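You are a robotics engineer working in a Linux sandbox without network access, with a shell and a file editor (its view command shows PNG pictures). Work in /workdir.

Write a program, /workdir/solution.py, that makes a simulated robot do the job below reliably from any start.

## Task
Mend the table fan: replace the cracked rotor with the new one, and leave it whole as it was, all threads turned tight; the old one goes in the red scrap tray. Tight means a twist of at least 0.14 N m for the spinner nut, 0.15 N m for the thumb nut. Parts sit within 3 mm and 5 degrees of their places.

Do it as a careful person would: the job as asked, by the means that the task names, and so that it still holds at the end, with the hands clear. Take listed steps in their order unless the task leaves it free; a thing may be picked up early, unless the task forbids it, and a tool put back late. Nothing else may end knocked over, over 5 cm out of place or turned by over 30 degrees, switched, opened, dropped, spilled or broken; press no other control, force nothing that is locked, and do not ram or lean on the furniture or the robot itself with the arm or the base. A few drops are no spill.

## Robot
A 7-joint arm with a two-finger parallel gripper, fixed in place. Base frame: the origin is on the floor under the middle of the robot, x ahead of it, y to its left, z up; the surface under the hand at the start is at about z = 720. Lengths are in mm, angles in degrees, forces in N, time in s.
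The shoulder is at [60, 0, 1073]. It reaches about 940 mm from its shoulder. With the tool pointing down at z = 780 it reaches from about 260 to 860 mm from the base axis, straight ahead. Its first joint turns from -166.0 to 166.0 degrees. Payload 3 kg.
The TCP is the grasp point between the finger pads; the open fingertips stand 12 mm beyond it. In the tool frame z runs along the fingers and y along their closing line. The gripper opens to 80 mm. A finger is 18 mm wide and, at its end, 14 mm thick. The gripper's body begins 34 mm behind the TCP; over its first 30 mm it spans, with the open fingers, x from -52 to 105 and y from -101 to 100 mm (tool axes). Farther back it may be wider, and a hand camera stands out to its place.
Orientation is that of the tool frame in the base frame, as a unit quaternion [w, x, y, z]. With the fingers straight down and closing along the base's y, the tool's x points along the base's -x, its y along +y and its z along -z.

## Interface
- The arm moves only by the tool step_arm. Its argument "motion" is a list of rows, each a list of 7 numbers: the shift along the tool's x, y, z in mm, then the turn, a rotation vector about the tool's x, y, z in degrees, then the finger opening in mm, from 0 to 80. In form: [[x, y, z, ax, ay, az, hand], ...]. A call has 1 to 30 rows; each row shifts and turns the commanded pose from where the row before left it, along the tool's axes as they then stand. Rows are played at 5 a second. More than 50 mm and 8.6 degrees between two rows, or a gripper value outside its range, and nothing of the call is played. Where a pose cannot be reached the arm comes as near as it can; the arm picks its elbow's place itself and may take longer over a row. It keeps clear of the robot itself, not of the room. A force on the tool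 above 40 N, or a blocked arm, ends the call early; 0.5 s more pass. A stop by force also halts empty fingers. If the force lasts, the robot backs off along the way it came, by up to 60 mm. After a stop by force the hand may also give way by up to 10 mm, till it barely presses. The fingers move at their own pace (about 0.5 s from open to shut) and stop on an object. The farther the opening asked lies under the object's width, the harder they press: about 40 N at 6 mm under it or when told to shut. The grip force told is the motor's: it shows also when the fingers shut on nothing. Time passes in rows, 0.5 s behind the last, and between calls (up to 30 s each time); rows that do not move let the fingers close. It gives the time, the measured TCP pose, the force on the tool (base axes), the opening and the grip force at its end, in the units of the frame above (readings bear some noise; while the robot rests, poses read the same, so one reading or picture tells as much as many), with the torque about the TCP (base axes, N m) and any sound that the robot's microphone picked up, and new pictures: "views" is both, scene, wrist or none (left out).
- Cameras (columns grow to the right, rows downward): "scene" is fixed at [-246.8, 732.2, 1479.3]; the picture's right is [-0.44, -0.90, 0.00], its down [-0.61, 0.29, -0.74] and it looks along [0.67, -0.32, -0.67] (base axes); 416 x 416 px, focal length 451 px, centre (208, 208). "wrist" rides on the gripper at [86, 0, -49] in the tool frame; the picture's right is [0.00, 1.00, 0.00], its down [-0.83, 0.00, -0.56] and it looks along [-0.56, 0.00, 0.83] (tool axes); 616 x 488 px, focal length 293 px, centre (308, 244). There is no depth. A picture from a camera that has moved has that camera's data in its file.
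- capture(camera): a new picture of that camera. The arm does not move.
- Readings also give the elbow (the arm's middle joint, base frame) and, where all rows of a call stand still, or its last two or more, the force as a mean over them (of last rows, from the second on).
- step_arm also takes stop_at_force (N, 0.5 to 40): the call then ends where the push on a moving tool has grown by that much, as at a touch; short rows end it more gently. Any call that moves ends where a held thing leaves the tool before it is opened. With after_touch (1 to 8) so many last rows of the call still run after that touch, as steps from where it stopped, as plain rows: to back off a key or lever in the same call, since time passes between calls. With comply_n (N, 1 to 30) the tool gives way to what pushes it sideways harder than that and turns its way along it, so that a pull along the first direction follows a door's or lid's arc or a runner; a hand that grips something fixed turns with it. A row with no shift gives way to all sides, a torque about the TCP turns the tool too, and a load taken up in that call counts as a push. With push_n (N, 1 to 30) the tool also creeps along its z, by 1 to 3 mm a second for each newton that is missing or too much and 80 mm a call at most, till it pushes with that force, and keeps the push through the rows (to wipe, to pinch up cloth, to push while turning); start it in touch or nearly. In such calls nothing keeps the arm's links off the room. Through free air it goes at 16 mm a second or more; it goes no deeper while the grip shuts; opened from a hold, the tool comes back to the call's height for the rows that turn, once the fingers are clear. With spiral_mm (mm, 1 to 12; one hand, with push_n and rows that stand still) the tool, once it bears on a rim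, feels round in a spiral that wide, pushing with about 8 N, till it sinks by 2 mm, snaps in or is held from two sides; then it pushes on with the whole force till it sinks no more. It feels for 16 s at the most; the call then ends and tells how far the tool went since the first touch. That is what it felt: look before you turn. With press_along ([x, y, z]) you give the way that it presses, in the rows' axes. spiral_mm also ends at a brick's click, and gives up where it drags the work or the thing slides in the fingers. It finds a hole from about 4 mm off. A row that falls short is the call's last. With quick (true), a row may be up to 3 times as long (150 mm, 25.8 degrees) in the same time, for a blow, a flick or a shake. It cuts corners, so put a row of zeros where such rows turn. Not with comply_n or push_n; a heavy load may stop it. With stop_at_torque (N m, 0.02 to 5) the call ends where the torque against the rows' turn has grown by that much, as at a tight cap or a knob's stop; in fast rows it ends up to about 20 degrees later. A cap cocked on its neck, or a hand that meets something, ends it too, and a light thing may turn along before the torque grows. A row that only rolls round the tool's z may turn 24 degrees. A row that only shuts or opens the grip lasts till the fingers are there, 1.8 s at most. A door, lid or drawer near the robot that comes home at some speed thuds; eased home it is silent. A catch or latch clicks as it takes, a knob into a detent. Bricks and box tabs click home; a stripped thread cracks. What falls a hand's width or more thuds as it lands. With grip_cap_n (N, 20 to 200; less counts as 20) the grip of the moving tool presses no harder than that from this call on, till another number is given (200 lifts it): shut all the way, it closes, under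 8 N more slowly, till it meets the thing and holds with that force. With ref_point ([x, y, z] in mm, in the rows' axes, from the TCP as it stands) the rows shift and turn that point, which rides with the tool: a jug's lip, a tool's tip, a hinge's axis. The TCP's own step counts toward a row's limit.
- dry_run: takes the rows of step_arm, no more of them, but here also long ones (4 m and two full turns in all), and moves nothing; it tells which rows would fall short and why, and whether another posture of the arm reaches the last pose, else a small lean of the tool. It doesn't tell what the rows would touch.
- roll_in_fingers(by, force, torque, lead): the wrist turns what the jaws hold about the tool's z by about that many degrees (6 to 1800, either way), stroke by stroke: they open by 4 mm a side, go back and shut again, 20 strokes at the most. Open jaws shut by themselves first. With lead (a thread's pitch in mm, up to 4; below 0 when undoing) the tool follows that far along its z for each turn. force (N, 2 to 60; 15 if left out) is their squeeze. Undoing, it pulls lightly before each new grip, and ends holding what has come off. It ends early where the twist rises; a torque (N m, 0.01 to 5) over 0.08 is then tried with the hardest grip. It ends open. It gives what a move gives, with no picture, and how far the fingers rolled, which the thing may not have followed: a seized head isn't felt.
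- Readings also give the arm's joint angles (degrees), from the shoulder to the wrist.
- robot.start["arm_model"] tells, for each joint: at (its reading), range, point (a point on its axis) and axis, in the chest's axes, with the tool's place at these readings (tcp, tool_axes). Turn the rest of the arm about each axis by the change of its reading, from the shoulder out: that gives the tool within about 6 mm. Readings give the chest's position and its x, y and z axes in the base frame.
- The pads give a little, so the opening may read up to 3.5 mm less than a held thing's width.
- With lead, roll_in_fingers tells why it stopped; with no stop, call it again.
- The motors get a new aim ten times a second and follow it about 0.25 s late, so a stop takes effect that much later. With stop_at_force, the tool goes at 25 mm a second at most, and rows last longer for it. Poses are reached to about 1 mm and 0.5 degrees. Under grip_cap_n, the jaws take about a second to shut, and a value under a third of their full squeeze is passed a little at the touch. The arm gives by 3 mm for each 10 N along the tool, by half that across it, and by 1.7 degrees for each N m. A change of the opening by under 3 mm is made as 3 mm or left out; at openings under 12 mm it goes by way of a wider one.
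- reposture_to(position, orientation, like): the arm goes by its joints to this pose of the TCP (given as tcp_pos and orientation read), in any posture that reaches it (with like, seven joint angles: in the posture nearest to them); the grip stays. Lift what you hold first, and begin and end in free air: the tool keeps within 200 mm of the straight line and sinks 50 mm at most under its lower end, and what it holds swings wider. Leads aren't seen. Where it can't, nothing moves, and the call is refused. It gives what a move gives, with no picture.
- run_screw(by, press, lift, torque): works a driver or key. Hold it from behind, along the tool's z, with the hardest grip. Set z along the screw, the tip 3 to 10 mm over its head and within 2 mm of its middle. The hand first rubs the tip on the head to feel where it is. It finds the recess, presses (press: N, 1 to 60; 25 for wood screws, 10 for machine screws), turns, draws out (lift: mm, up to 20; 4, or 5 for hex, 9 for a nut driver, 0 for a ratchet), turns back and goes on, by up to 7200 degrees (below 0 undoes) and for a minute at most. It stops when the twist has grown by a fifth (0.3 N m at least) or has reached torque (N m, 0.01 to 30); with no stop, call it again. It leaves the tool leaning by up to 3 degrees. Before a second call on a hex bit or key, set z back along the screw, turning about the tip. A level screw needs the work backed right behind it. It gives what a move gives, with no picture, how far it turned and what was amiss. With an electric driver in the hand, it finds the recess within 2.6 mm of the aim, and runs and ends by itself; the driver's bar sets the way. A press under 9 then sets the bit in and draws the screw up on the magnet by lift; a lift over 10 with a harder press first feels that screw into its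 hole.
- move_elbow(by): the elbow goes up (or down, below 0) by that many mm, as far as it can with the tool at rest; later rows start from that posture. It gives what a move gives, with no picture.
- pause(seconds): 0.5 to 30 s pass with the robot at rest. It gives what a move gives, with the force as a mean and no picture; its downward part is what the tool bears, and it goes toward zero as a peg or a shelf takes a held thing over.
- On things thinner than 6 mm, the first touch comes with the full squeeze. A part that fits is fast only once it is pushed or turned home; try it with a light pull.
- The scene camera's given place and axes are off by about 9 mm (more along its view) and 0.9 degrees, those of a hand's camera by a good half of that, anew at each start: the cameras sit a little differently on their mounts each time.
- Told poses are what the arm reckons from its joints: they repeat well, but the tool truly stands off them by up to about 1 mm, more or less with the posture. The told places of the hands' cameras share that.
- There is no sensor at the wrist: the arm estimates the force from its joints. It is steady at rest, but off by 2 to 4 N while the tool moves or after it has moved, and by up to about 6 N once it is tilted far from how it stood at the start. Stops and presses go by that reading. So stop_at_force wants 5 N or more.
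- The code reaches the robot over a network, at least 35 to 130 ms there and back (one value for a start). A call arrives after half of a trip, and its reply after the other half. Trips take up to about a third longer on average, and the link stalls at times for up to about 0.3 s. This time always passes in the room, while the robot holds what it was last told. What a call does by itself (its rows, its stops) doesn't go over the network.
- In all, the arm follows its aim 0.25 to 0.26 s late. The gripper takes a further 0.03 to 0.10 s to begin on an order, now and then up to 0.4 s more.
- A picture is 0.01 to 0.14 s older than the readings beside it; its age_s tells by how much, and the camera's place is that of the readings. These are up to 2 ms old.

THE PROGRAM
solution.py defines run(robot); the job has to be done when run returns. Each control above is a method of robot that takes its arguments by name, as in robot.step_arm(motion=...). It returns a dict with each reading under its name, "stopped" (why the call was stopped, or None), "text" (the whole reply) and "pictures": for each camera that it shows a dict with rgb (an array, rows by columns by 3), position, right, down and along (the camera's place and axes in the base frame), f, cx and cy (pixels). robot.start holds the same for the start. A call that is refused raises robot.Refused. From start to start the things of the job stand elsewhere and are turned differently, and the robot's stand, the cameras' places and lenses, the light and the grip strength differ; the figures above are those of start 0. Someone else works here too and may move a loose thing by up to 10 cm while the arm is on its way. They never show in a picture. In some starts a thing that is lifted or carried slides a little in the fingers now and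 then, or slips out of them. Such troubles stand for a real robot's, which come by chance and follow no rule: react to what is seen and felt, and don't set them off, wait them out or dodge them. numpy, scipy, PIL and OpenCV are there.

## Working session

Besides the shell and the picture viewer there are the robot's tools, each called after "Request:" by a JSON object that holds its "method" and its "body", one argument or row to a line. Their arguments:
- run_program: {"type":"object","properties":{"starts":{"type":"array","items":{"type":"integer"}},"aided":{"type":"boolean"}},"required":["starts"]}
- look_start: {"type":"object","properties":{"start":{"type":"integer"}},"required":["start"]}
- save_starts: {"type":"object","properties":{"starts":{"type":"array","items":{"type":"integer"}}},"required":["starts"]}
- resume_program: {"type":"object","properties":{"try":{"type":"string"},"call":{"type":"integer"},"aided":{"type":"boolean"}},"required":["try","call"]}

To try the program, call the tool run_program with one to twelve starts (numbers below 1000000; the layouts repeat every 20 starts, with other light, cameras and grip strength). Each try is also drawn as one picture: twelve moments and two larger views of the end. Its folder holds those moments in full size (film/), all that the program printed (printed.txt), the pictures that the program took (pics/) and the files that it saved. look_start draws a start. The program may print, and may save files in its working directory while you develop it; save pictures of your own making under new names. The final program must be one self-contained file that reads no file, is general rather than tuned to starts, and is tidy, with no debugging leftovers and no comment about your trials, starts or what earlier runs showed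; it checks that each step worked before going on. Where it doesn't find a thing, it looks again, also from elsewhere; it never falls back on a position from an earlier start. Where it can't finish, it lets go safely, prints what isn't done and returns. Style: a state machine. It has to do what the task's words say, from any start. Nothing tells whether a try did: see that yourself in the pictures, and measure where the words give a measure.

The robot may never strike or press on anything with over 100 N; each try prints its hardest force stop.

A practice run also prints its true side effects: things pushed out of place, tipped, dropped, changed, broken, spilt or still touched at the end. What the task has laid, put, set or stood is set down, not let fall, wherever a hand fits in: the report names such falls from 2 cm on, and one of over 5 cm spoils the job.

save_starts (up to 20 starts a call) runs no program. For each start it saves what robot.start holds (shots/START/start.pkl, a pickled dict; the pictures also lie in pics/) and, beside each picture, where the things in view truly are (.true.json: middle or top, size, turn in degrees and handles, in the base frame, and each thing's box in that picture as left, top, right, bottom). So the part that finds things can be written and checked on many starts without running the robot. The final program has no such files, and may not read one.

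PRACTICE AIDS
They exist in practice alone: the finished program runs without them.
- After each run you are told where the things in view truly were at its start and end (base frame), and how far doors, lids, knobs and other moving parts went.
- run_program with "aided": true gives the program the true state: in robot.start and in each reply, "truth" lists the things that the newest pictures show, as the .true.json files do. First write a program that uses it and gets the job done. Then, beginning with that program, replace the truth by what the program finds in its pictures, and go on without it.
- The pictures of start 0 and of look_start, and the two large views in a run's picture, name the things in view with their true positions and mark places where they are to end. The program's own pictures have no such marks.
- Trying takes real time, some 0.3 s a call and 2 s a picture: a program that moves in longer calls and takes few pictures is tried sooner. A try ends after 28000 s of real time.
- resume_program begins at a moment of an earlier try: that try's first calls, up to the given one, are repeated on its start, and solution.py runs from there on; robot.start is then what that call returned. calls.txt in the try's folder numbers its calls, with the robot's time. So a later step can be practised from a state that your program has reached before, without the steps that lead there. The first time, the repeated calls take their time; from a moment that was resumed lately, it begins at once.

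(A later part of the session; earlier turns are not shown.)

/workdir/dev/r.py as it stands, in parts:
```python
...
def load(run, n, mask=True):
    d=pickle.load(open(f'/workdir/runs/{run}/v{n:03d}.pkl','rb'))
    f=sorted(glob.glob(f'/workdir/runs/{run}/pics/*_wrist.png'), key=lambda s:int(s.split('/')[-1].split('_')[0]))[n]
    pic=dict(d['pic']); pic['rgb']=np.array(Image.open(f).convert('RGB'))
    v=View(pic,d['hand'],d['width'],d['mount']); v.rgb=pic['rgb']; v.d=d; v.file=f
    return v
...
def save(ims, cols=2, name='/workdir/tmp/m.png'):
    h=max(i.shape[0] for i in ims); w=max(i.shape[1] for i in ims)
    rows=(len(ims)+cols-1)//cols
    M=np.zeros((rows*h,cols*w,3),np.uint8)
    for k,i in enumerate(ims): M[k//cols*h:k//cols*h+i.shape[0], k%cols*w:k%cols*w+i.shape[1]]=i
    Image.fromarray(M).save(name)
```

```bash
cd /workdir && sed -n 1000,1622p solution.py
```

```text
        closed, veiled = self.grille.place is Place.FAN, self.grille.place is Place.HAND
        above = self.arm.pose[2] > self.rim_z + FAN_TOP + CLEARANCE
        spread = (3, 3, 0.7, 0.25, 0.25, 2 if closed or (above and not veiled) else 0)
        for _ in range(3):
            view = self.look()
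            pose, share = fit(view, grille_outline if closed else housing_outline,
                              upright(self.fan, self.rim_z, self.fan[5]), spread)
            if share > (0.33 if veiled else 0.5):
                self.fan = pose
                return view
        self.fan_lost = True
        raise Trouble("the fan is not seen where it was")

    def follow(self, part):
        """A view in which a part is measured that stands near where it was."""
        spread = (4, 4, 0.4, 0, 0, 0 if part.thread else 3)
        for _ in range(2):
            view = self.look()
            pose, share = fit(view, part.look.outline, part.pose, spread, reaches=(12, 6, 3, 2))
            if share > 0.5:
                part.pose = pose
                return view
        part.place = Place.UNKNOWN
        raise Trouble(f"the {part.name} is not seen where it was")

    def rise_on_thread(self, part):
        """How far a threaded part stands over its seat. A nut's shift along the rim is a turn of the fan."""
        for _ in range(2):
            view, seat = self.follow_fan(), self.seat(part)
            if part is self.spinner:
                seat[5] = view.hand[5]
            pose, share = best(fit(view, part.look.outline, raised(ORIGIN, rise), (0.25, 2, 4, 0, 0, 0), seat)
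                               for rise in (0, 3, 6))
            if share > 0.45:
                if part in self.nuts:
                    self.fan[5] += np.degrees(pose[1] / STUD_CIRCLE)
                return pose[2]
            self.arm.rise(self.cruise_z)
        part.place, part.pose = Place.UNKNOWN, self.seat(part)
        raise Trouble(f"the {part.name} is not seen on its thread")

    def find_stud(self, nut, view):
        """Move a nut's seat to its stud, on which the grille has some play."""
        seat = np.r_[self.seat(nut)[:5], view.hand[5]]
        pose, share = fit(view, stud_outline, ORIGIN, (1.5, 1.5, 0, 0, 0, 0), seat, (5, 3, 2))
        if share > 0.6:
            nut.seat[:2] = relative(self.fan, compose(seat, 0.6 * pose))[:2]

    def seek(self, look, near, z, span):
        """The pose of a thing near a place, looking from two heights."""
        for height in (60, 180):
            found = find(self.look_down_on(near, self.cruise_z + height), look, near, z, span)
            if found:
                return found[0]
        raise Trouble("a thing is not seen anywhere near its place")

    # ---------------------------------------------------------------- threads

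    def hover(self, part, yaw, opening):
        """Bring the open fingers over a part on the fan."""
        self.arm.rise(self.cruise_z)
        self.arm.opening = opening
        self.arm.travel(upright(self.seat(part), self.cruise_z, yaw), self.cruise_z)
        view = self.follow_fan()
        self.arm.travel(upright(self.seat(part), self.cruise_z, yaw), self.cruise_z)
        return view

    def straddle(self, part, height, turned):
        """Put the open fingers to either side of a threaded part.

        A small offset is left as it is: each grip draws the loose fan to the
        fingers' middle, and chasing it would walk the fan across the table.
        """
        yaw = self.yaw_on_fan(part) + turned
        if apart(self.arm.pose, self.seat(part)) > 5 or self.arm.pose[2] > self.seat(part, 45)[2]:
            self.hover(part, yaw, part.width + 8)
        target = upright(self.seat(part), self.seat(part, height)[2], yaw)
        for _ in range(2):
            off = target - self.arm.pose
            if np.hypot(*off[:2]) < 1.5:
                off[:2] = 0
            if np.linalg.norm(off[:3]) < 1.2 and abs(off[5]) < 4:
                break
            if not self.arm.feel(self.arm.pose + off, 5, 10):
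                raise Trouble(f"the fingers met something beside the {part.name}")

    def spin(self, part, way, rise):
        """A few light, quick strokes: on for way 1, off for -1. Tells whether they ran freely."""
        thread, shut, wide = part.thread, part.width - 6, part.width + 8
        angle = way * thread.stroke
        if part.place is not Place.HAND:
            self.straddle(part, max(thread.grip + rise / 3, part.grip + rise), angle / 2)
        self.arm.carried_width, part.place = None, Place.THREAD
        stroke = still(shut) + roll(angle, shut, way * thread.lead) + still(wide) + roll(-angle, wide)
        free = self.arm.play(stroke * thread.strokes, **({"stop_at_torque": 0.25} if way > 0 else {}))
        if not free:
            self.arm.grip(wide)
        return free

    def wrench(self, part, way):
        """One short, slow stroke with a deep, hard grip.

        Gives the twist at its end, which is what the wrist's reading loses as the
        fingers open. A stop lets the twist go, so a short roll takes it up again.
        """
        self.straddle(part, part.grip + 2, way * 22)
        self.close_on(part)
        part.place = Place.THREAD
        limit = TIGHTENING_TWIST if way > 0 else 2 * TIGHTENING_TWIST
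        self.arm.play(roll(way * 40, 0, step=4), stop_at_torque=limit)
        if "torque" in (self.arm.stopped or ""):
            self.arm.play(roll(way * 9, 0, step=3))
        loaded = self.arm.twist
        self.arm.grip(part.width + 8)
        twist = way * (loaded - self.arm.twist)
        self.straddle(part, part.thread.grip, 0)
        return twist

    # ------------------------------------------------------------ stray parts

    def stooped(self, place, yaw, lean):
        """The hand's pose with its fingertips at the table, leaning about their closing line."""
        return np.r_[place[:2], self.table_z + 17, lean * radial(yaw + 90)[:2], yaw]

    def ease_to(self, *poses):
        for pose in poses:
            self.arm.feel(pose, 5, 12)
            if np.linalg.norm(self.arm.pose - pose) > 5:
                raise Trouble("the hand has no room to lean")

    def stoop(self, pose):
        """Come down to a low pose along the fingers."""
        behind = compose(pose, raised(ORIGIN, 110))
        if least_under(self.table.to_unknown, pose, HAND_PRINT) <= 0:
            raise Trouble("the hand has no room to stoop")
        self.arm.travel(upright(behind, self.cruise_z, pose[5]), self.cruise_z)
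        self.ease_to(behind, compose(pose, raised(ORIGIN, 6)))
        self.arm.feel(pose, 1.5)

    def straighten(self):
        self.arm.feel(compose(self.arm.pose, raised(ORIGIN, 110)), 5, 12)
        self.arm.go(upright(self.arm.pose, self.cruise_z, self.arm.pose[5]))

    def close_on(self, part, play=3.5):
        self.arm.grip(0)
        if abs(self.arm.width - part.width) > play:
            raise Trouble(f"the fingers did not close on the {part.name}")

    def examine(self, part):
        """Measure a stray part from close by, from two sides; gives its tilt."""
        views = []
        for rolled in (-45, 45):
            yaw = self.table.hand_yaw(part.pose, mid_roll(part.pose) + rolled)
            self.arm.travel(upright(part.pose, self.table_z + 65, yaw), self.cruise_z)
            views.append(self.look())
        pose, share, tilt = attitude(views, part.look, upright(part.pose, self.table_z))
        if share < 0.7:
            part.place = Place.UNKNOWN
            raise Trouble(f"the {part.name} is not seen where it was")
        part.pose = pose
        return tilt

    def tip_up(self, part, leans):
        """Take the part between the fingertips at one lean, and set it down at the other."""
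        yaw = self.arm.pose[5]
        place = self.arm.pose[:3] + 4 * np.sign(leans[0]) * radial(yaw)
        first, last = (self.stooped(place, yaw, lean) for lean in leans)
        self.ease_to(first)
        self.close_on(part)
        self.ease_to(raised(first, 14), raised(last, 14))
        self.arm.feel(raised(last, -1), 1.5)
        self.arm.grip(part.width + 12)

    # ----------------------------------------------------------------- states

    def survey(self):
        """Find the fan, calibrate the camera on it, and map the table."""
        first = bearing(self.arm.pose)
        way = 1 if first < 45 else -1
        for offset in (0, 40, -40, 80, -80):
            direction = first + way * offset
            fan = self.closed_fan_in(self.look_out(direction), SHOULDER + 580 * radial(direction)[:2], 280)
            if fan is not None:
                break
        else:
            raise Trouble("the fan is not in sight")
        views = self.calibrate_on(fan)
        self.arm.rise(self.rim_z + 145)
        wide = []
        for offsets in ((32, 0, -32), (-60, -16, 16, 60)):
            wide += [self.look_out(bearing(self.fan) + offset) for offset in offsets]
            self.tray, self.new_rotor.pose = (self.clearest(wide, look) for look in (TRAY_LOOK, NEW_ROTOR_LOOK))
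            if self.tray is not None and self.new_rotor.pose is not None:
                break
        else:
            raise Trouble("the tray or the new rotor is not in sight")
        self.table = Table(views + wide, self.fan, self.tray, self.new_rotor.pose)
        self.setbacks = 0
        return State.CHOOSE

    def closed_fan_in(self, view, near, span):
        """The closed fan's pose, or None. To a camera off its place the fan seems higher or lower."""
        for off in (0, 7, -7, 14, -14, 21, -21):
            found = find(view, GRILLE_LOOK, near, self.rim_z + off, span, loose=8, studs=seated_nuts_outline)
            if found:
                return found[0]
        return None

    def calibrate_on(self, fan):
        views, grilles = [], []
        for ahead, aside, height, rolled in CALIBRATION_VIEWS:
            yaw = mid_roll(fan) + rolled
            self.arm.go(upright(fan[:3] + turn(yaw) @ [ahead, aside, 0], self.rim_z + height, yaw))
            view = self.arm.look()
            seen = self.closed_fan_in(view, fan, 40)
            if seen is None:
                continue
            seen[5] = nearest(seen[5], fan[5] if views else bearing(fan), 15 if len(views) > 1 else 120)
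            views.append(view)
            self.arm.mount, fan, error = calibrate(views, grilles + [seen])
            grilles = [fit(v, grille_outline, fan, (10, 10, 6, 2, 2, 2), reaches=(4, 2))[0] for v in views]
        if len(views) < 4 or error > 0.6 or support(views[0], seated_nuts_outline, fan) < 0.4:
            self.arm.mount = ORIGIN
            raise Trouble("the views of the fan do not agree")
        self.fan, self.rim_z = fan, fan[2]
        return views

    def clearest(self, views, look):
        """The pose of a thing on the table, from the view that shows most of it, or None."""
        found = [(view, pose) for view in views for pose in find(view, look, self.fan, self.table_z, 480, 0.7)]
        return max(found, key=lambda f: evidence(f[0], look.outline, f[1]))[1] if found else None

    def choose(self):
        """The next step, from where the errand's part is now."""
        if self.table is None:
            return State.SURVEY
        if self.errands and self.errands[0][1] is (Place.TABLE if self.part.place is Place.ASTRAY else self.part.place):
            self.errands.pop(0)
        if len(self.errands) < self.errands_left:
            self.errands_left, self.setbacks = len(self.errands), 0
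        if self.fan_lost or self.tray_lost:
            if not self.arm.carried_width or self.part.thread:
                return State.FIND_FAN if self.fan_lost else State.FIND_TRAY
            if self.errands[0][1] is not Place.TABLE:       # a wide part in the hand blocks the view
                self.errands.insert(0, (self.part, Place.TABLE))
        if not self.errands:
            return State.INSPECT
        part, goal = self.errands[0]
        if part.place is Place.UNKNOWN:
            return State.SEARCH
        if part.place is Place.ASTRAY:
            return State.RESCUE
        if part.place is Place.HAND:
            return State.PUT_ON if goal is Place.FAN else State.SET_DOWN
        if part.thread and part.place in (Place.FAN, Place.THREAD):
            return State.SCREW_ON if goal is Place.FAN else State.UNSCREW
        return State.PICK_UP

    def unscrew(self):
        """Undo a nut till it rises no more, the spinner up to its last stroke."""
        part, thread = self.part, self.part.thread
        if part.place is Place.FAN:
            self.wrench(part, -1)
        else:
            self.straddle(part, thread.travel + part.grip + 2, 0)
        rises = [self.rise_on_thread(part)]
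        while len(rises) < 2 or not thread.travel - 1.5 < rises[-1] < rises[-2] + 0.3:
            if part is self.spinner and rises[-1] > thread.travel - 0.5:
                break
            if len(rises) > 4 and rises[-1] < rises[-5] + 0.8:
                part.place = Place.FAN if rises[-1] < 1 else Place.THREAD
                raise Trouble(f"the {part.name} does not come up")
            self.spin(part, -1, rises[-1])
            rises.append(self.rise_on_thread(part))
        part.place, part.pose = Place.LOOSE, self.seat(part, thread.travel)
        return State.PICK_UP

    def pick_up(self):
        part, arm = self.part, self.arm
        source = part.place
        on_fan = source in (Place.FAN, Place.LOOSE)
        if part is self.grille and not on_fan:
            self.find_fan()     # the held grille will hide the studs
        if not on_fan:
            self.reach_onto_table(part)
        elif part.thread:
            self.reach_onto_thread(part)
        else:
            self.reach_onto_fan(part)
        self.close_on(part)
        guess = relative(arm.pose, part.pose) * [1, 0, 1, 1, 1, 1]
        spread = (0.8, 0.3, 0.5, 0, 0, 0) if part.thread else (3, 1, 3, 2, 2, 3)
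        view = arm.look()
        pose, share = fit(view, part.look.outline, guess, spread, view.hand, (12, 6, 3, 2))
        self.held = pose if share > 0.45 else guess
        arm.carried_width, part.place = arm.width, Place.HAND
        if on_fan:
            self.lift_off(part)
        else:
            self.lift_from_table(part)
        arm.rise(self.cruise_z)
        self.look()
        return State.CHOOSE

    def reach_onto_thread(self, part):
        """A free spinner may topple, so it is not let go after its last stroke."""
        thread = part.thread
        if part is self.spinner:
            self.straddle(part, thread.travel + part.grip, -thread.stroke / 2)
            self.arm.play(still(0) + roll(-thread.stroke, 0, -thread.lead), stop_at_torque=0.25)
            part.pose = self.seat(part, thread.travel + thread.lead)
        else:
            self.straddle(part, thread.travel + part.grip, 0)
            part.pose = self.seat(part, thread.travel)

    def reach_onto_fan(self, part):
        view = self.hover(part, self.yaw_on_fan(part), part.width + 16)
        if part.place is Place.FAN:
            part.pose = self.seat(part)
        if part.look.period:
            found = find(view, part.look, part.pose, part.pose[2], 10, loose=3)
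            if not found:
                raise Trouble(f"the {part.name} is not seen on the shaft")
            part.pose = found[0]
        if not self.arm.feel(upright(part.pose, part.pose[2] + part.grip, self.arm.pose[5]), 5, 10):
            raise Trouble(f"the fingers met something beside the {part.name}")
        self.follow(part)

    def reach_onto_table(self, part):
        def grip_pose(height):
            return leaning(upright(part.pose, part.pose[2] + height, yaw))

        arm = self.arm
        self.mark_table(part)
        far = apart(part.pose, SHOULDER) > EASY_REACH + 25
        yaw = bearing(part.pose) if far else self.table.hand_yaw(part.pose, part.hand_yaw)
        arm.rise(self.cruise_z)
        arm.opening = part.width + 18
        arm.travel(grip_pose(self.cruise_z - part.pose[2]), self.cruise_z)
        views = [self.follow(part)]
        arm.go(grip_pose(70))
        views.append(self.follow(part))
        if not arm.feel(grip_pose(part.grip), 5, 10):
            raise Trouble(f"the fingers met something beside the {part.name}")
        views.append(self.follow(part))
        part.pose, _ = fit(views, part.look.outline, part.pose, (3, 3, 1, 0, 0, 0), reaches=(3,))
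        if apart(grip_pose(part.grip), arm.pose) > 1.2:
            arm.feel(grip_pose(part.grip), 5, 10)

    def lift_from_table(self, part):
        """Draw a part out from under the fan's lugs, if it lies that near."""
        lacking = FAN_RADIUS + part.radius + 5 - apart(part.pose, self.fan)
        if lacking > 0:
            away = lacking * unit((part.pose - self.fan)[:2])
            self.arm.feel(self.arm.pose + np.r_[away, 35, 0, 0, 0], 5, 10)

    def lift_off(self, part):
        """Lift a part off its stud or shaft; put it back if the fan would come along."""
        arm, start = self.arm, self.arm.pose
        free = arm.feel(raised(start, 5), 1.5, 7)
        if free and part.thread:
            outline = grille_outline if part in self.nuts else housing_outline
            fan, share = fit(arm.look(), outline, self.fan, (4, 4, 5, 2, 2, 2), reaches=(12, 6, 3, 2))
            free = share > 0.55 and compose(fan, part.seat)[2] < self.seat(part, 2.5)[2]
        if free and arm.feel(raised(start, part.entry + 6), 5, 10):
            return
        arm.feel(start)
        arm.grip(part.width + 8)
        part.place = Place.THREAD if part.thread else Place.FAN
        raise Trouble(f"the {part.name} does not come off")

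    def set_down(self):
        """Stand the held part on the table or in the tray."""
        (part, goal), arm = self.errands[0], self.arm
        spot, yaw = self.spot_in_tray() if goal is Place.TRAY else self.spot_on_table(part)
        arm.travel(self.hand_for(raised(spot, self.cruise_z + self.held[2] - spot[2]), yaw), self.cruise_z)
        arm.go(self.hand_for(raised(spot, 55), yaw))
        view = self.look()
        if goal is Place.TRAY and fit(view, tray_outline, self.tray, (2, 2, 0.5, 0, 0, 1))[1] < 0.6:
            self.tray_lost = True
            raise Trouble("the tray is not seen where it was")
        arm.feel(self.hand_for(raised(spot, 7), yaw), 5, 8)
        for _ in range(2):
            arm.feel(self.hand_for(raised(spot, -5), yaw), 1.5)
            self.look()
            pose = compose(arm.pose, self.held)
            if pose[2] < spot[2] + 3 + part.radius * np.radians(tilt_of(spot)):
                break
        else:
            self.blocked.append((spot, 20))
            raise Trouble(f"the {part.name} met something on its way down")
        arm.grip(part.width + 14)
        part.place, part.hand_yaw = goal, yaw
        part.pose = upright(pose, spot[2], pose[5])
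        arm.rise(spot[2] + 90)
        self.follow(part)
        return State.CHOOSE

    def spot_on_table(self, part):
        discs = self.mark_table(part)
        if part in self.nuts and self.grille.place is Place.FAN:
            kept_free = self.table.spot(self.grille.radius, self.fan), self.grille.radius
            self.table.mark(self.fan, self.tray, discs + [kept_free])
        spot = upright(self.table.spot(part.radius, self.seat(part)), self.table_z)
        low_print = points_of(self.held, EYELET_PRINT) if part is self.grille else FINGER_PRINT
        return spot, self.table.hand_yaw(spot, self.arm.pose[5], low_print)

    def spot_in_tray(self):
        inward = np.clip(apart(self.tray, SHOULDER) - EASY_REACH, 0, 8) * radial(bearing(self.tray))
        spot = upright(self.tray[:3] - inward, self.table_z + TRAY_FLOOR)
        self.table.mark(self.fan, self.tray, [])
        return leaning(spot), self.table.hand_yaw(spot, bearing(spot))

    def put_on(self):
        """Lower the held part over its studs or shaft."""
        def aim(rise):
            turned = part.thread.stroke / 2 if part.thread else 0
            return self.hand_for(self.seat(part, rise), self.yaw_on_fan(part) + turned)

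        def gap():
            self.look()
            return compose(arm.pose, self.held)[2] - self.seat(part, rest)[2]

        def start_over(reason):
            self.errands.insert(0, (part, Place.TABLE))
            raise Trouble(f"the {part.name} {reason}")

        part, arm = self.part, self.arm
        rest = part.thread.travel if part.thread else 0
        high = self.cruise_z + self.held[2] - self.seat(part)[2]
        arm.travel(aim(high), self.cruise_z)
        view = self.follow_fan()
        if tilt_of(self.held) > 5:
            start_over("sits askew in the fingers")
        if part in self.nuts:
            self.find_stud(part, view)
        arm.travel(aim(high), self.cruise_z)
        above = part.entry + (12 if part is self.grille else 6)
        if not arm.feel(aim(above), 5, 8):
            raise Trouble(f"the {part.name} met something over the fan")
        for _ in range(6):
            (self.look if part in self.nuts else self.follow_fan)()
            off = aim(above) - arm.pose
            if np.hypot(*off[:2]) < 0.35 and (part is not self.grille or abs(off[5]) < 0.2):
                break
            arm.feel(aim(above))
        arm.feel(aim(rest - 2), 1.5 if part.thread else 2, 6)
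        if gap() > 1.3:
            arm.feel(aim(rest - 2), 1.5, 6)
            if gap() > 1.3:
                arm.play(still(0) * 2, push_n=6, spiral_mm=3)
                arm.feel(raised(arm.pose, -2 - max(gap(), 0)), 2, 6)
                if gap() > 1.5:
                    start_over("does not go down")
        if part.thread:
            return State.SCREW_ON
        arm.grip(part.width + 16)
        part.place, part.pose = Place.UNKNOWN, compose(arm.pose, self.held)
        arm.rise(self.cruise_z)
        if not self.locate_on_fan(part) or part.place is not Place.FAN:
            start_over("is not in its seat")
        return State.CHOOSE

    def screw_on(self):
        part, thread = self.part, self.part.thread
        if part.place is not Place.HAND:
            self.straddle(part, thread.travel + part.grip + 2, thread.stroke / 2)
        rises = [thread.travel if part.place is Place.HAND else self.rise_on_thread(part)]
        while True:
            free = self.spin(part, 1, rises[-1])
            rises.append(self.rise_on_thread(part))
            if rises[-1] < (0.4 if free else 1.2) or max(rises[-3:]) < 1.2:
                return State.TIGHTEN
            if len(rises) > 5 and rises[-1] > rises[-6] - 0.8:
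                part.place = Place.LOOSE if rises[-1] > thread.travel - 1 else Place.THREAD
                raise Trouble(f"the {part.name} does not go down its thread")

    def tighten(self):
        """Wrench a part till two of three strokes show its twist, with a margin for the reading's noise."""
        part, twists = self.part, []
        for _ in range(20):
            twists.append(self.wrench(part, 1))
            seated = self.rise_on_thread(part) < 1.5
            if seated and sum(twist > part.thread.tight + 0.1 for twist in twists[-3:]) > 1:
                print(f"A {part.name} is in its seat, turned tight with {sorted(twists[-3:])[-2]:.2f} N m.")
                part.place = Place.FAN
                return State.CHOOSE
        raise Trouble(f"the {part.name} does not come tight")

    def back_off(self):
        """Let go of what is not carried, and go up."""
        arm = self.arm
        if not arm.carried_width and arm.opening < arm.width + 2 and self.errands:
            arm.grip(self.part.width + 8)
        if arm.pose[2] < self.cruise_z - 3:
            arm.feel(raised(arm.pose, min(25, self.cruise_z - arm.pose[2])), 5, 15)
            arm.rise(self.cruise_z)
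        return State.CHOOSE

    def find_fan(self):
        look = GRILLE_LOOK if self.grille.place is Place.FAN else HOUSING_LOOK
        fan = self.seek(look, self.fan, self.rim_z, 130)
        self.fan, self.fan_lost = np.r_[fan[:5], nearest(fan[5], self.fan[5], 120)], False
        return State.CHOOSE

    def find_tray(self):
        self.tray, self.tray_lost = self.seek(TRAY_LOOK, self.tray, self.table_z, 130), False
        return State.CHOOSE

    def locate_on_fan(self, part):
        """Look whether a part lies on or over its seat, and note how."""
        view, seat = self.follow_fan(), self.seat(part)
        if part.thread:
            spread, tries = (1, 1, 3, 0, 0, 0), [raised(seat, rise) for rise in (0, 3, 6)]
            fits = [fit(view, part.look.outline, pose, spread) for pose in tries]
        else:
            tries = [rough for rise in (0, part.entry) for rough in scan(view, part.look, seat, seat[2] + rise, 10)[:1]]
            fits = [refine(view, part.look, rough, loose=8) for rough in tries]
            fits.append(fit(view, part.look.outline, np.r_[seat[:5], part.pose[5]], (2, 2, 4, 2, 2, 2)))
        pose, share = best(fits)
        if share < 0.6 or apart(pose, seat) > 12:
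            return False
        seated = (apart(pose, seat) < 2.5 and abs(pose[2] - seat[2]) < 1.8 and tilt_of(pose) < 1.5
                  and (part is not self.grille or abs(wrap(pose[5] - seat[5], 120)) < 3))
        part.pose = pose
        part.place = Place.THREAD if part.thread else Place.FAN if seated else Place.LOOSE
        return True

    def search(self):
        """Look for a part that is not where it was: on the fan, on the table, in the tray."""
        part = self.part
        self.arm.opening = 60.0
        last = part.pose
        if apart(last, self.seat(part)) < 40:
            self.arm.travel(upright(self.seat(part), self.cruise_z, self.yaw_on_fan(part)), self.cruise_z)
            if self.locate_on_fan(part):
                return State.CHOOSE
        self.mark_table(part)
        for near in self.table.lookouts(last):
            view = self.look_down_on(near, self.table_z + SEARCH_HEIGHT)
            view.mask(self.fan, FAN_HULL)
            for rough in filter(self.table.vacant, scan(view, part.look, near, self.table_z, 180)):
                pose, share = refine(view, part.look, rough, loose=4)
                if share > (0.75 if part.thread else 0.6) and self.truly_there(part, pose):
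                    off_tray = abs(relative(self.tray, pose)[:2]).max()
                    in_tray = off_tray < TRAY_SIDE / 2 - part.radius + 10
                    part.place = (Place.ASTRAY if part.thread else
                                  Place.TRAY if in_tray and part is self.old_rotor else Place.TABLE)
                    part.pose = upright(pose, pose[2], nearest(pose[5], last[5], 120 if part is self.grille else 360))
                    return State.CHOOSE
        raise Trouble(f"the {part.name} is not in sight")

    def truly_there(self, part, pose):
        """Whether a find keeps its place when it is seen from aside."""
        agreeing = 0
        for aside in (90, -90, 0):
            view = self.look_down_on(pose[:3] + aside * radial(bearing(pose) + 90), self.table_z + SEARCH_HEIGHT)
            seen, share = refine(view, part.look, pose)
            agreeing += share > 0.65 and apart(seen, pose) < 4
        return agreeing > 1

    def rescue(self):
        """Bring a stray nut to an open spot, out from beside the fan, or a quarter turn nearer to upright."""
        part, arm = self.part, self.arm
        self.mark_table(part)
        arm.opening = part.width + 18
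        lean = np.interp(apart(part.pose, self.fan) - FAN_RADIUS, (5, 60), (LEANS[0], 0))
        tilt = 0 if lean else self.examine(part)
        if not lean and not tilt:
            part.place = Place.TABLE
            return State.CHOOSE
        part.rescues += 1
        if part.rescues > MOST_SETBACKS:
            raise Trouble(f"the {part.name} does not come to stand free and upright")
        if lean:
            yaw = nearest(heading(self.fan - part.pose), mid_roll(part.pose), 360)
        elif tilt < 180:
            yaw = self.table.roomier_yaw(part.pose, part.pose[5])
        else:
            yaw = arm.pose[5]
        leans = LEANS if abs(wrap(yaw - part.pose[5])) < 90 else LEANS[::-1]
        spot = upright(self.table.spot(95, self.fan, to_lean=True), self.table_z)
        part.place = Place.UNKNOWN
        self.stoop(self.stooped(part.pose, yaw, lean))
        self.close_on(part, 14 if lean else 3.5)
        self.straighten()
        self.stoop(self.stooped(spot, self.table.roomier_yaw(spot, bearing(spot) + 90, LEAN_PRINT), lean))
        part.pose = spot
        arm.grip(part.width + 12)
        if tilt:
            self.tip_up(part, leans)
        self.straighten()
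        return State.SEARCH

    def inspect(self):
        """A last look at the closed fan, with the hand clear of it."""
        self.arm.rise(self.cruise_z)
        self.arm.opening = 80.0
        self.arm.travel(upright(self.fan, self.rim_z + 170, bearing(self.fan)), self.cruise_z)
        if support(self.follow_fan(), seated_nuts_outline, self.fan) < 0.4:
            raise Trouble("the thumb nuts are not seen in their seats")
        print("The fan has its new rotor and is closed tight; the cracked rotor lies in the tray.")
        return State.DONE

    def give_up(self):
        """Set down what is held, leave the hand clear, and tell what is left."""
        reason, left = self.trouble, list(self.errands)
        for step in (self.back_off, self.put_aside, self.back_off):
            with suppress(Trouble, self.arm.robot.Refused):
                step()
        print(f"Stopped, because {reason}. Not done:")
        for part, goal in left:
            print(f"- the {part.name} is still to go to the {goal.name.lower()}")
        return State.DONE

    def put_aside(self):
        if self.arm.carried_width:
            self.errands[0] = self.part, Place.TABLE
            self.set_down()


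def run(robot):
    Job(robot).run()
```

View /workdir/tmp/m.png

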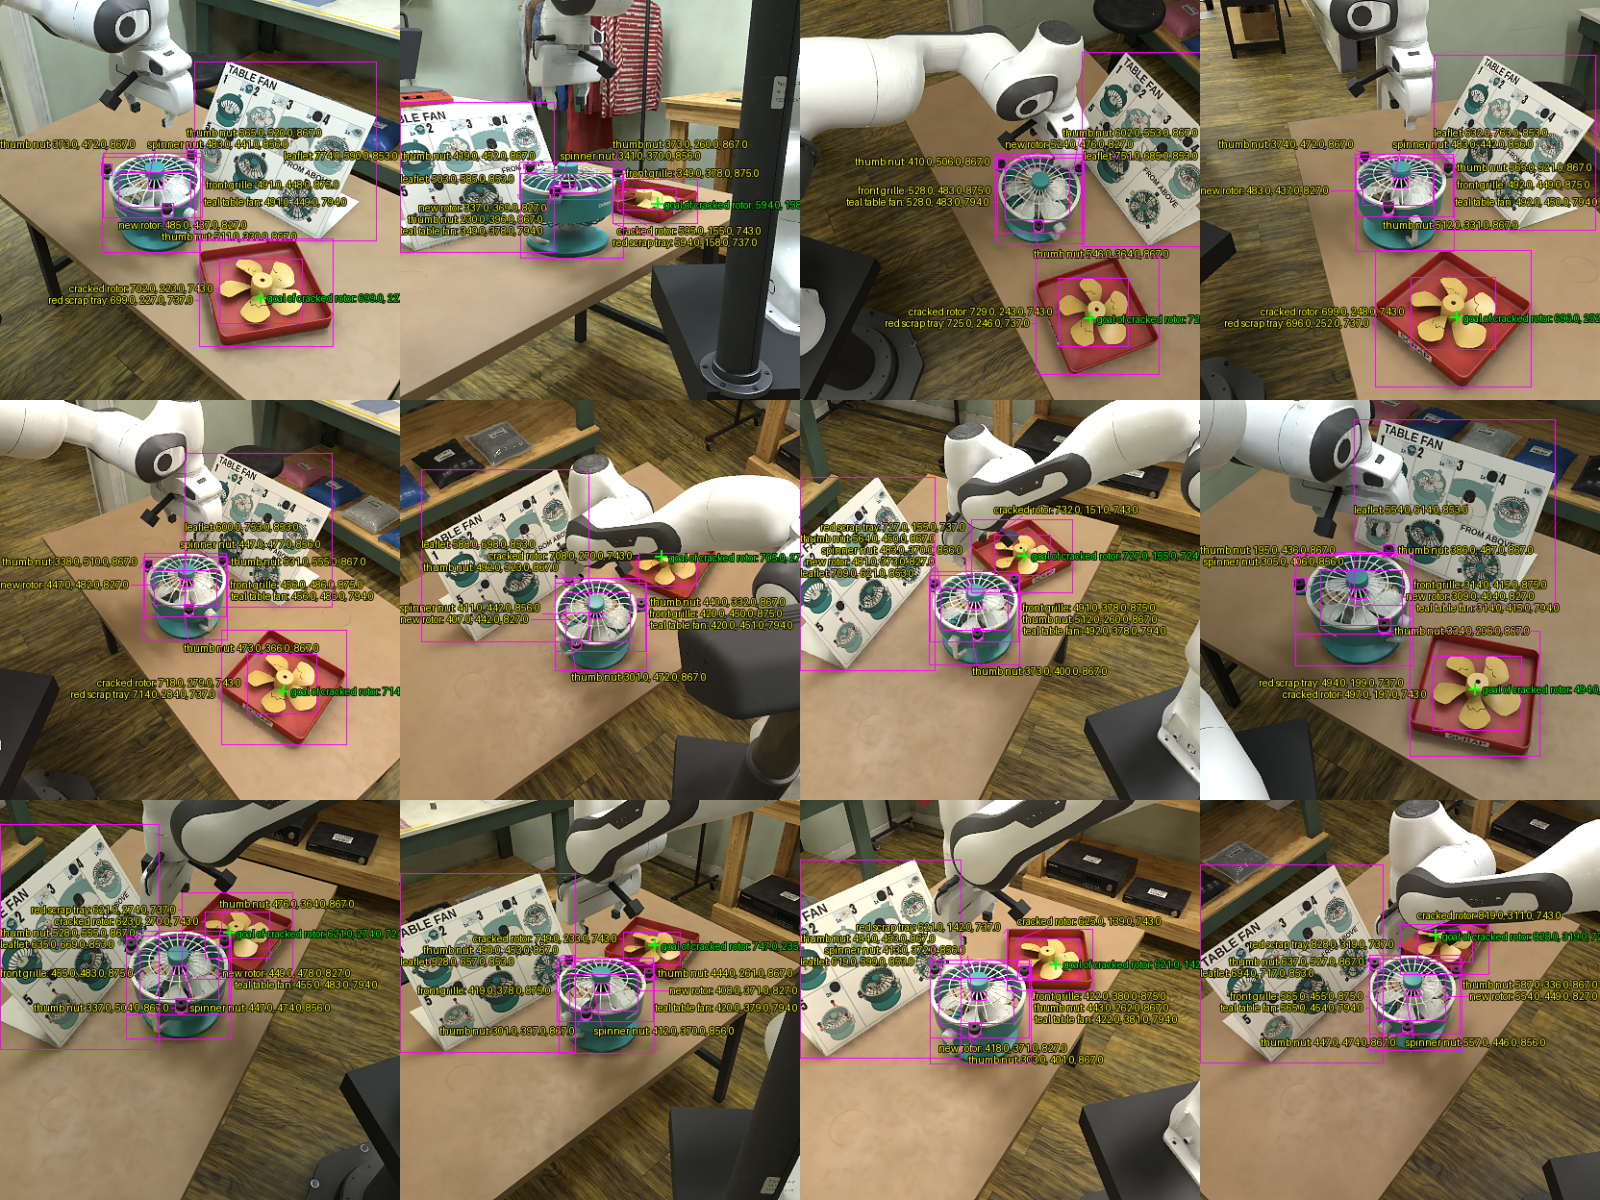

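```bash
cd /workdir && ls runs/017_start315/pics | head -6; ls runs/017_start315/pics | wc -l; cat runs/017_start315/pics/$(ls runs/017_start315/pics | grep json | sed -n 5p); echo; cat dev/hook.py | head -80; grep -il "force" runs/01[1-6]_*/log.txt | head -3; grep -h -i "stop" runs/012_*/log.txt | sed 's/[-0-9.]\+/#/g' | cut -c1-160 | sort | uniq -c | sort -rn | head -20
```

```text
000_scene.json
000_scene.png
000_wrist.json
000_wrist.png
003_wrist.json
003_wrist.png
428
{"position": [327.9, 361.6, 1023.4], "right": [-0.7799, 0.626, -0.0008], "down": [0.5172, 0.6452, 0.5623], "along": [0.3524, 0.438, -0.827], "f": 292.6, "cx": 308.0, "cy": 244.0, "age_s": 0.049}


# ---- dev hook
import pickle as _pk, time as _time, traceback as _tb
np.set_printoptions(suppress=True, precision=1, linewidth=250, floatmode='fixed')
_L = open('log.txt', 'w'); _T0 = _time.time(); _J = [None]; _N = [0]; _PIC = [0]
def _log(*a): print(*a, file=_L, flush=True)
_NAMES = {'grille': 'front grille'}
def _truth(reply, name, near):
    T = [t for t in reply.get('truth') or [] if t['name'] == _NAMES.get(name, name)]
    if not T: return ''
    t = min(T, key=lambda t: apart(t['centre'], near)); c = t.get('handles', [t['centre']])[0]
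    return f"T({c[0]:.0f} {c[1]:.0f} b{t['foot_top_z'][0]:.0f} y{t['yaw']:.0f} t{t['tilt']})"
_play = Arm.play
def _hplay(self, rows, **kw):
    try: return _play(self, rows, **kw)
    finally:
        r = getattr(self, 'reply', None); J = _J[0]; _N[0] += (len(rows) + 29) // 30
        if r is not None:
            tr = _truth(r, J.part.name, self.pose) if J.errands else ''
            snd = [l for l in r['text'].split('\n') if 'sound' in l or 'heard' in l]
            if 'views' in kw:
                _PIC[0] += 1
                _pk.dump(dict(pic={k: v for k, v in r['pictures']['wrist'].items() if k != 'rgb'}, hand=self.pose, width=self.width, mount=self.mount, truth=r.get('truth'), fan=J.fan, held=J.held if self.carried_width else None), open(f'v{_PIC[0]:03d}.pkl', 'wb'))
            _log(f"  #{_N[0]} {r['time_s']:.0f}s", f"LOOK{_PIC[0]}" if 'views' in kw else f"{len(rows)}r{'/'.join(k.split('_')[-1][0] for k in kw)}", self.pose, 'F', np.array(r['wrist_force']), f"Tz{self.twist} w{self.width} ff{r['finger_force']}", tr, ('STOP ' + self.stopped[:75]) if self.stopped else '', *snd)
Arm.play = _hplay
_fit = fit
def fit(view, outline, guess, spread, frame=ORIGIN, reaches=(8, 4, 2)):
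    import sys
    p, q = _fit(view, outline, guess, spread, frame, reaches); f = sys._getframe(1)
    while f.f_code.co_name.startswith('<') or f.f_code.co_name == 'best': f = f.f_back
    if f.f_code.co_name not in ('refine', 'calibrate_on', 'attitude'): _log(f"      fit {f.f_code.co_name} {getattr(outline, '__name__', '')[:-8]}", p, f"{q:.2f}")
    return p, q
_find = find
def find(view, look, *a, **k):
    r = _find(view, look, *a, **k); _log('      find', look.cue, [(p, round(float(support(view, look.outline, p)), 2)) for p in r[:3]]); return r
_att = attitude
def attitude(view, look, place):
    r = _att(view, look, place); _log('      attitude', r[0], f'{r[1]:.2f}', r[2]); return r
def _wrap(name):
    f = getattr(Job, name)
    def g(self, *a, **k):
        _J[0] = self
        if name.upper() in State.__members__: _log(f"{name.upper()} #{_N[0]} rt{_time.time() - _T0:.0f}", *((self.part.name, self.part.place.name, '>', self.errands[0][1].name) if self.errands else ()))
        try: r = f(self, *a, **k)
        except Trouble as e:
            if name.upper() in State.__members__: _log(f"!! {name}: {type(e).__name__} {e}"); print(f"#{_N[0]} {name}: {e}")
            raise
        except Exception: _log('!! ' + _tb.format_exc()); raise
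        if name in ('wrench', 'rise_on_thread'): _log(f"    = {name} {r:.2f}")
        if name == 'calibrate_on': _log('    = mount', self.arm.mount, self.fan)
        return r
    setattr(Job, name, g)
for _n in [s.name.lower() for s in State if s is not State.DONE] + ['wrench', 'rise_on_thread', 'calibrate_on']: _wrap(_n)
MOST_SETBACKS = 4
runs/011_start101/log.txt
runs/011_start102/log.txt
runs/011_start107/log.txt
      9   ## #s #rt [# # #   #   # #] F [# # #] Tz# w# ff#  STOP stopped in row #: the torque grew by the amount asked; the commanded pose i
      8   ## #s #rt [# # #   #   # #] F [#  # #] Tz# w# ff#  STOP stopped in row #: the torque grew by the amount asked; the commanded pose i
      6   ## #s #rt [# # #  #  # #] F [# # #] Tz# w# ff#  STOP stopped in row #: the torque grew by the amount asked; the commanded pose i
      6   ## #s #rt [# # #  #  # #] F [ # #  #] Tz# w# ff#  STOP stopped in row #: the torque grew by the amount asked; the commanded pose i
      6   ## #s #rf [# # #  #  # #] F [# # #] Tz# w# ff#  STOP stopped in row #: the force on the tool changed by as much as was asked; th
      6   ## #s #rf [# # #   #   # #] F [# # #] Tz# w# ff#  STOP stopped in row #: the force on the tool changed by as much as was asked; th
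      5   ## #s #rt [# # #  #  # #] F [#  # #] Tz# w# ff#  STOP stopped in row #: the torque grew by the amount asked; the commanded pose i
      5   ## #s #rt [# # #  #  # #] F [ #  # #] Tz# w# ff#  STOP stopped in row #: the torque grew by the amount asked; the commanded pose i
      5   ## #s #rt [# # #  #   # #] F [# # #] Tz# w# ff#  STOP stopped in row #: the torque grew by the amount asked; the commanded pose 
      5   ## #s #rt [# # #   #  # #] F [# #  #] Tz# w# ff#  STOP stopped in row #: the torque grew by the amount asked; the commanded pose i
      5   ## #s #rt [# # #   #  # #] F [ #  # #] Tz# w# ff#  STOP stopped in row #: the torque grew by the amount asked; the commanded pose i
      5   ## #s #rt [# # #   #  #  #] F [ # #  #] Tz# w# ff#  STOP stopped in row #: the torque grew by the amount asked; the commanded pose 
      5   ## #s #rt [# # #   #   #  #] F [# # #] Tz# w# ff#  STOP stopped in row #: the torque grew by the amount asked; the commanded pose 
      5   ## #s #rf [# # #  #   # #] F [# # #] Tz# w# ff#  STOP stopped in row #: the force on the tool changed by as much as was asked; th
      4   ## #s #rt [# # #  #  # #] F [#  #  #] Tz# w# ff#  STOP stopped in row #: the torque grew by the amount asked; the commanded pose i
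      4   ## #s #rt [# # #   #   # #] F [ # #  #] Tz# w# ff#  STOP stopped in row #: the torque grew by the amount asked; the commanded pose i
      4   ## #s #rf [# # #  #   # #] F [# #  #] Tz# w# ff#  STOP stopped in row #: the force on the tool changed by as much as was asked; th
      4   ## #s #rf [# # #  #   #  #] F [# # #] Tz# w# ff#  STOP stopped in row #: the force on the tool changed by as much as was asked; th
      4   ## #s #rf [# # #   #   # #] F [#  #  #] Tz# w# ff#  STOP stopped in row #: the force on the tool changed by as much as was asked; th
      4   ## #s #rf [# # #   #   #  #] F [# #  #] Tz# w# ff#  STOP stopped in row #: the force on the tool changed by as much as was asked; th
```

```bash
cd /workdir && grep -h -o "STOP .*" runs/01[1-6]_*/log.txt | sed 's/[0-9.]\+/#/g' | cut -c1-70 | sort | uniq -c | sort -rn; echo; grep -n "STOP" runs/01[1-6]_*/log.txt | grep -v "torque grew\|changed by as much" | cut -c1-260 | head -20
python3 - <<'E'
import glob, json, os, re, numpy as np
for d in sorted(glob.glob('/workdir/runs/017_*')):
    fs=sorted(glob.glob(d+'/pics/*_wrist.json'), key=lambda f:int(os.path.basename(f).split('_')[0]))
    hi=[]
    for f in fs:
        j=json.load(open(f)); n=int(os.path.basename(f).split('_')[0])
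        if j['position'][2]>1055 and n>30: hi.append((n,int(j['position'][2])))
    print(d[-3:], len(fs), hi)
E
```

```text
    423 STOP stopped in row #: the force on the tool changed by as much as was
    364 STOP stopped in row #: the torque grew by the amount asked; the comman
      7 STOP stopped in row #: the held thing left the tool; the commanded pos
      3 STOP stopped in row #: the force on the tool passed its limit at # N (
      2 STOP stopped in row #: the arm was blocked (forearm on something outsi
      2 STOP stopped in row #: it sank and bears again, or is held from two si
      1 STOP stopped in row #: the arm was blocked; the commanded pose is now 
      1 STOP stopped in row #: the arm was blocked (arm near the robot's body)

runs/011_start102/log.txt:141:  #64 168s 9rf [269.4 546.2 737.3  -0.1  -0.2 164.7] F [-0.8  0.4  1.6] Tz0.01 w20.7 ff41.1  STOP stopped in row 7: the force on the tool passed its limit at 40 N (the readi
runs/011_start102/log.txt:1036:  #467 978s 5r [396.4 681.0 929.1  -0.1  -0.1  28.7] F [-0.7  1.3  1.0] Tz0.16 w0.0 ff31.7  STOP stopped in row 5: the held thing left the tool; the commanded pose is now t heard: thud
runs/011_start110/log.txt:550:  #247 601s 11rf [375.4 405.8 862.6  -0.2  -0.0  97.4] F [ 2.3 -0.9 -1.5] Tz-0.14 w7.2 ff40.0  STOP stopped in row 4: the held thing left the tool; the commanded pose is now t
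runs/011_start111/log.txt:592:  #272 621s 5r [122.6 523.5 937.2  -0.1   0.1  45.0] F [0.7 1.3 1.8] Tz0.03 w0.0 ff25.4  STOP stopped in row 5: the held thing left the tool; the commanded pose is now t
runs/011_start113/log.txt:1260:  #565 1156s 2rn/m [493.5 447.0 882.0   0.2  -0.5  92.1] F [-0.4  0.6 -0.2] Tz0.19 w20.8 ff37.1  STOP stopped in row 2: it sank and bears again, or is held from two sides; the c
runs/012_start211/log.txt:399:  #181 446s 1r [340.6 371.0 952.6   0.3  -0.1 105.5] F [-0.5  0.0  0.2] Tz0.14 w0.0 ff29.2  STOP stopped in row 1: the held thing left the tool; the commanded pose is now t
runs/012_start215/log.txt:1298:  #588 1197s 2rn/m [493.1 449.6 883.5   0.1  -0.1  92.8] F [ 0.2 -0.3  1.6] Tz0.01 w22.1 ff35.6  STOP stopped in row 2: it sank and bears again, or is held from two sides; the c
runs/013_start2/log.txt:498:  #215 528s 12r [212.5 692.3 932.7   0.1  -0.2  46.6] F [ 0.2 -1.4  0.3] Tz-0.01 w0.0 ff31.6 T(337 642 b720 y7 t176) STOP stopped in row 10: the held thing left the tool; the commanded pose is now  heard: thud
runs/013_start206/log.txt:403:  #179 418s 8rf [250.3 410.1 737.5  -0.1  -0.1 -10.0] F [ 2.9 -1.8  1.0] Tz0.05 w20.7 ff40.8 T(250 410 b720 y59 t0) STOP stopped in row 7: the force on the tool passed its limit at 40 N (the readi
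runs/013_start9/log.txt:536:  #234 543s 10rf [544.7 165.4 755.1  -0.1  -0.9  83.8] F [-0.2  0.1  0.7] Tz0.0 w0.0 ff29.8 T(554 151 b716 y-133 t90) STOP stopped in row 10: the held thing left the tool; the commanded pose is now 
runs/014_start14/log.txt:390:  #195 495s 25rf [705.6 395.4 746.7 -37.7 -24.3 121.0] F [2.5 5.0 1.6] Tz-0.42 w29.7 ff0.1 T(377 406 b855 y-44 t0) STOP stopped in row 23: the arm was blocked (forearm on something outside); the 
runs/014_start14/log.txt:394:  #199 502s 26rf [706.3 389.9 765.1 -44.0 -27.1 120.3] F [-0.5  2.1  2.0] Tz-0.01 w29.7 ff0.1 T(377 406 b855 y-44 t0) STOP stopped in row 14: the arm was blocked (forearm on something outside); the 
runs/014_start14/log.txt:397:  #202 505s 1rf [705.5 389.3 783.3 -47.1 -28.8 120.7] F [0.8 4.1 2.5] Tz-0.28 w29.7 ff0.1 T(377 406 b855 y-44 t0) STOP stopped in row 1: the arm was blocked; the commanded pose is now the measur
runs/015_start17/log.txt:843:  #256 531s 22rf [237.6 343.5 817.2   4.4 -26.8   9.8] F [-0.5  0.0  0.5] Tz0.28 w20.8 ff36.6 T(236 344 b800 y-101 t0) STOP stopped in row 20: the arm was blocked (arm near the robot's body); the com
runs/015_start7/log.txt:172:  #82 196s 22rf [ 60.4 479.8 736.0  -0.0  -0.2 180.0] F [-0.4 -0.4  0.3] Tz-0.1 w20.5 ff40.8 T(60 480 b720 y-69 t0) STOP stopped in row 22: the force on the tool passed its limit at 40 N (the read
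runs/016_start14/log.txt:368:  #161 430s 4r [265.0 650.3 792.4  -0.1   0.1  45.3] F [1.0 1.1 1.4] Tz0.02 w0.0 ff30.8 T(267 637 b717 y178 t60) STOP stopped in row 4: the held thing left the tool; the commanded pose is now t heard: thud
300 245 [(774, 1073)]
301 213 [(648, 1074)]
302 213 [(699, 1074)]
303 197 [(597, 1073)]
304 226 [(722, 1072)]
305 223 [(407, 1067), (409, 1067), (411, 1069), (413, 1067), (699, 1073)]
306 214 [(671, 1072)]
307 218 [(316, 1068), (318, 1068), (320, 1068), (322, 1069), (681, 1073)]
308 208 [(402, 1068), (404, 1068), (406, 1068), (408, 1068), (628, 1073)]
309 249 [(309, 1069), (311, 1068), (313, 1068), (316, 1068), (329, 1068), (331, 1069), (333, 1068), (335, 1068), (349, 1068), (351, 1069), (353, 1069), (355, 1068), (368, 1069), (371, 1068), (373, 1068), (375, 1068), (388, 1068), (390, 1068), (392, 1069), (394, 1068), (767, 1074)]
315 213 [(692, 1072)]
316 218 [(704, 1068)]
```

```bash
cd /workdir && python3 - <<'E'
import glob, json, os
from PIL import Image, ImageDraw
rows={305:407,307:316,308:402,309:309}
W=Image.new('RGB',(5*308,4*244))
for r,(s,n0) in enumerate(rows.items()):
    d=f'/workdir/runs/017_start{s}/pics'
    ns=sorted(int(os.path.basename(f).split('_')[0]) for f in glob.glob(d+'/*_wrist.png'))
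    i=ns.index(n0)
    for c,k in enumerate([i-2,i-1,i,i+4,i+5]):
        im=Image.open(f'{d}/{ns[k]:03d}_wrist.png').resize((308,244))
        j=json.load(open(f'{d}/{ns[k]:03d}_wrist.json'))
        ImageDraw.Draw(im).text((4,4),f"{s} #{ns[k]} {[int(v) for v in j['position']]}",fill=(255,0,255))
        W.paste(im,(c*308,r*244))
W.save('/workdir/tmp/m.png')
d='/workdir/runs/017_start309/pics'
ns=sorted(int(os.path.basename(f).split('_')[0]) for f in glob.glob(d+'/*_wrist.png'))
ns=[n for n in ns if 305<=n<=405]
W=Image.new('RGB',(7*231,5*183))
for c,n in enumerate(ns[:35]):
    im=Image.open(f'{d}/{n:03d}_wrist.png').resize((231,183))
    j=json.load(open(f'{d}/{n:03d}_wrist.json'))
    ImageDraw.Draw(im).text((4,4),f"#{n} {[int(v) for v in j['position']]}",fill=(255,0,255))
    W.paste(im,((c%7)*231,(c//7)*183))
W.save('/workdir/tmp/m2.png')
E
```

```text
(no output)
```

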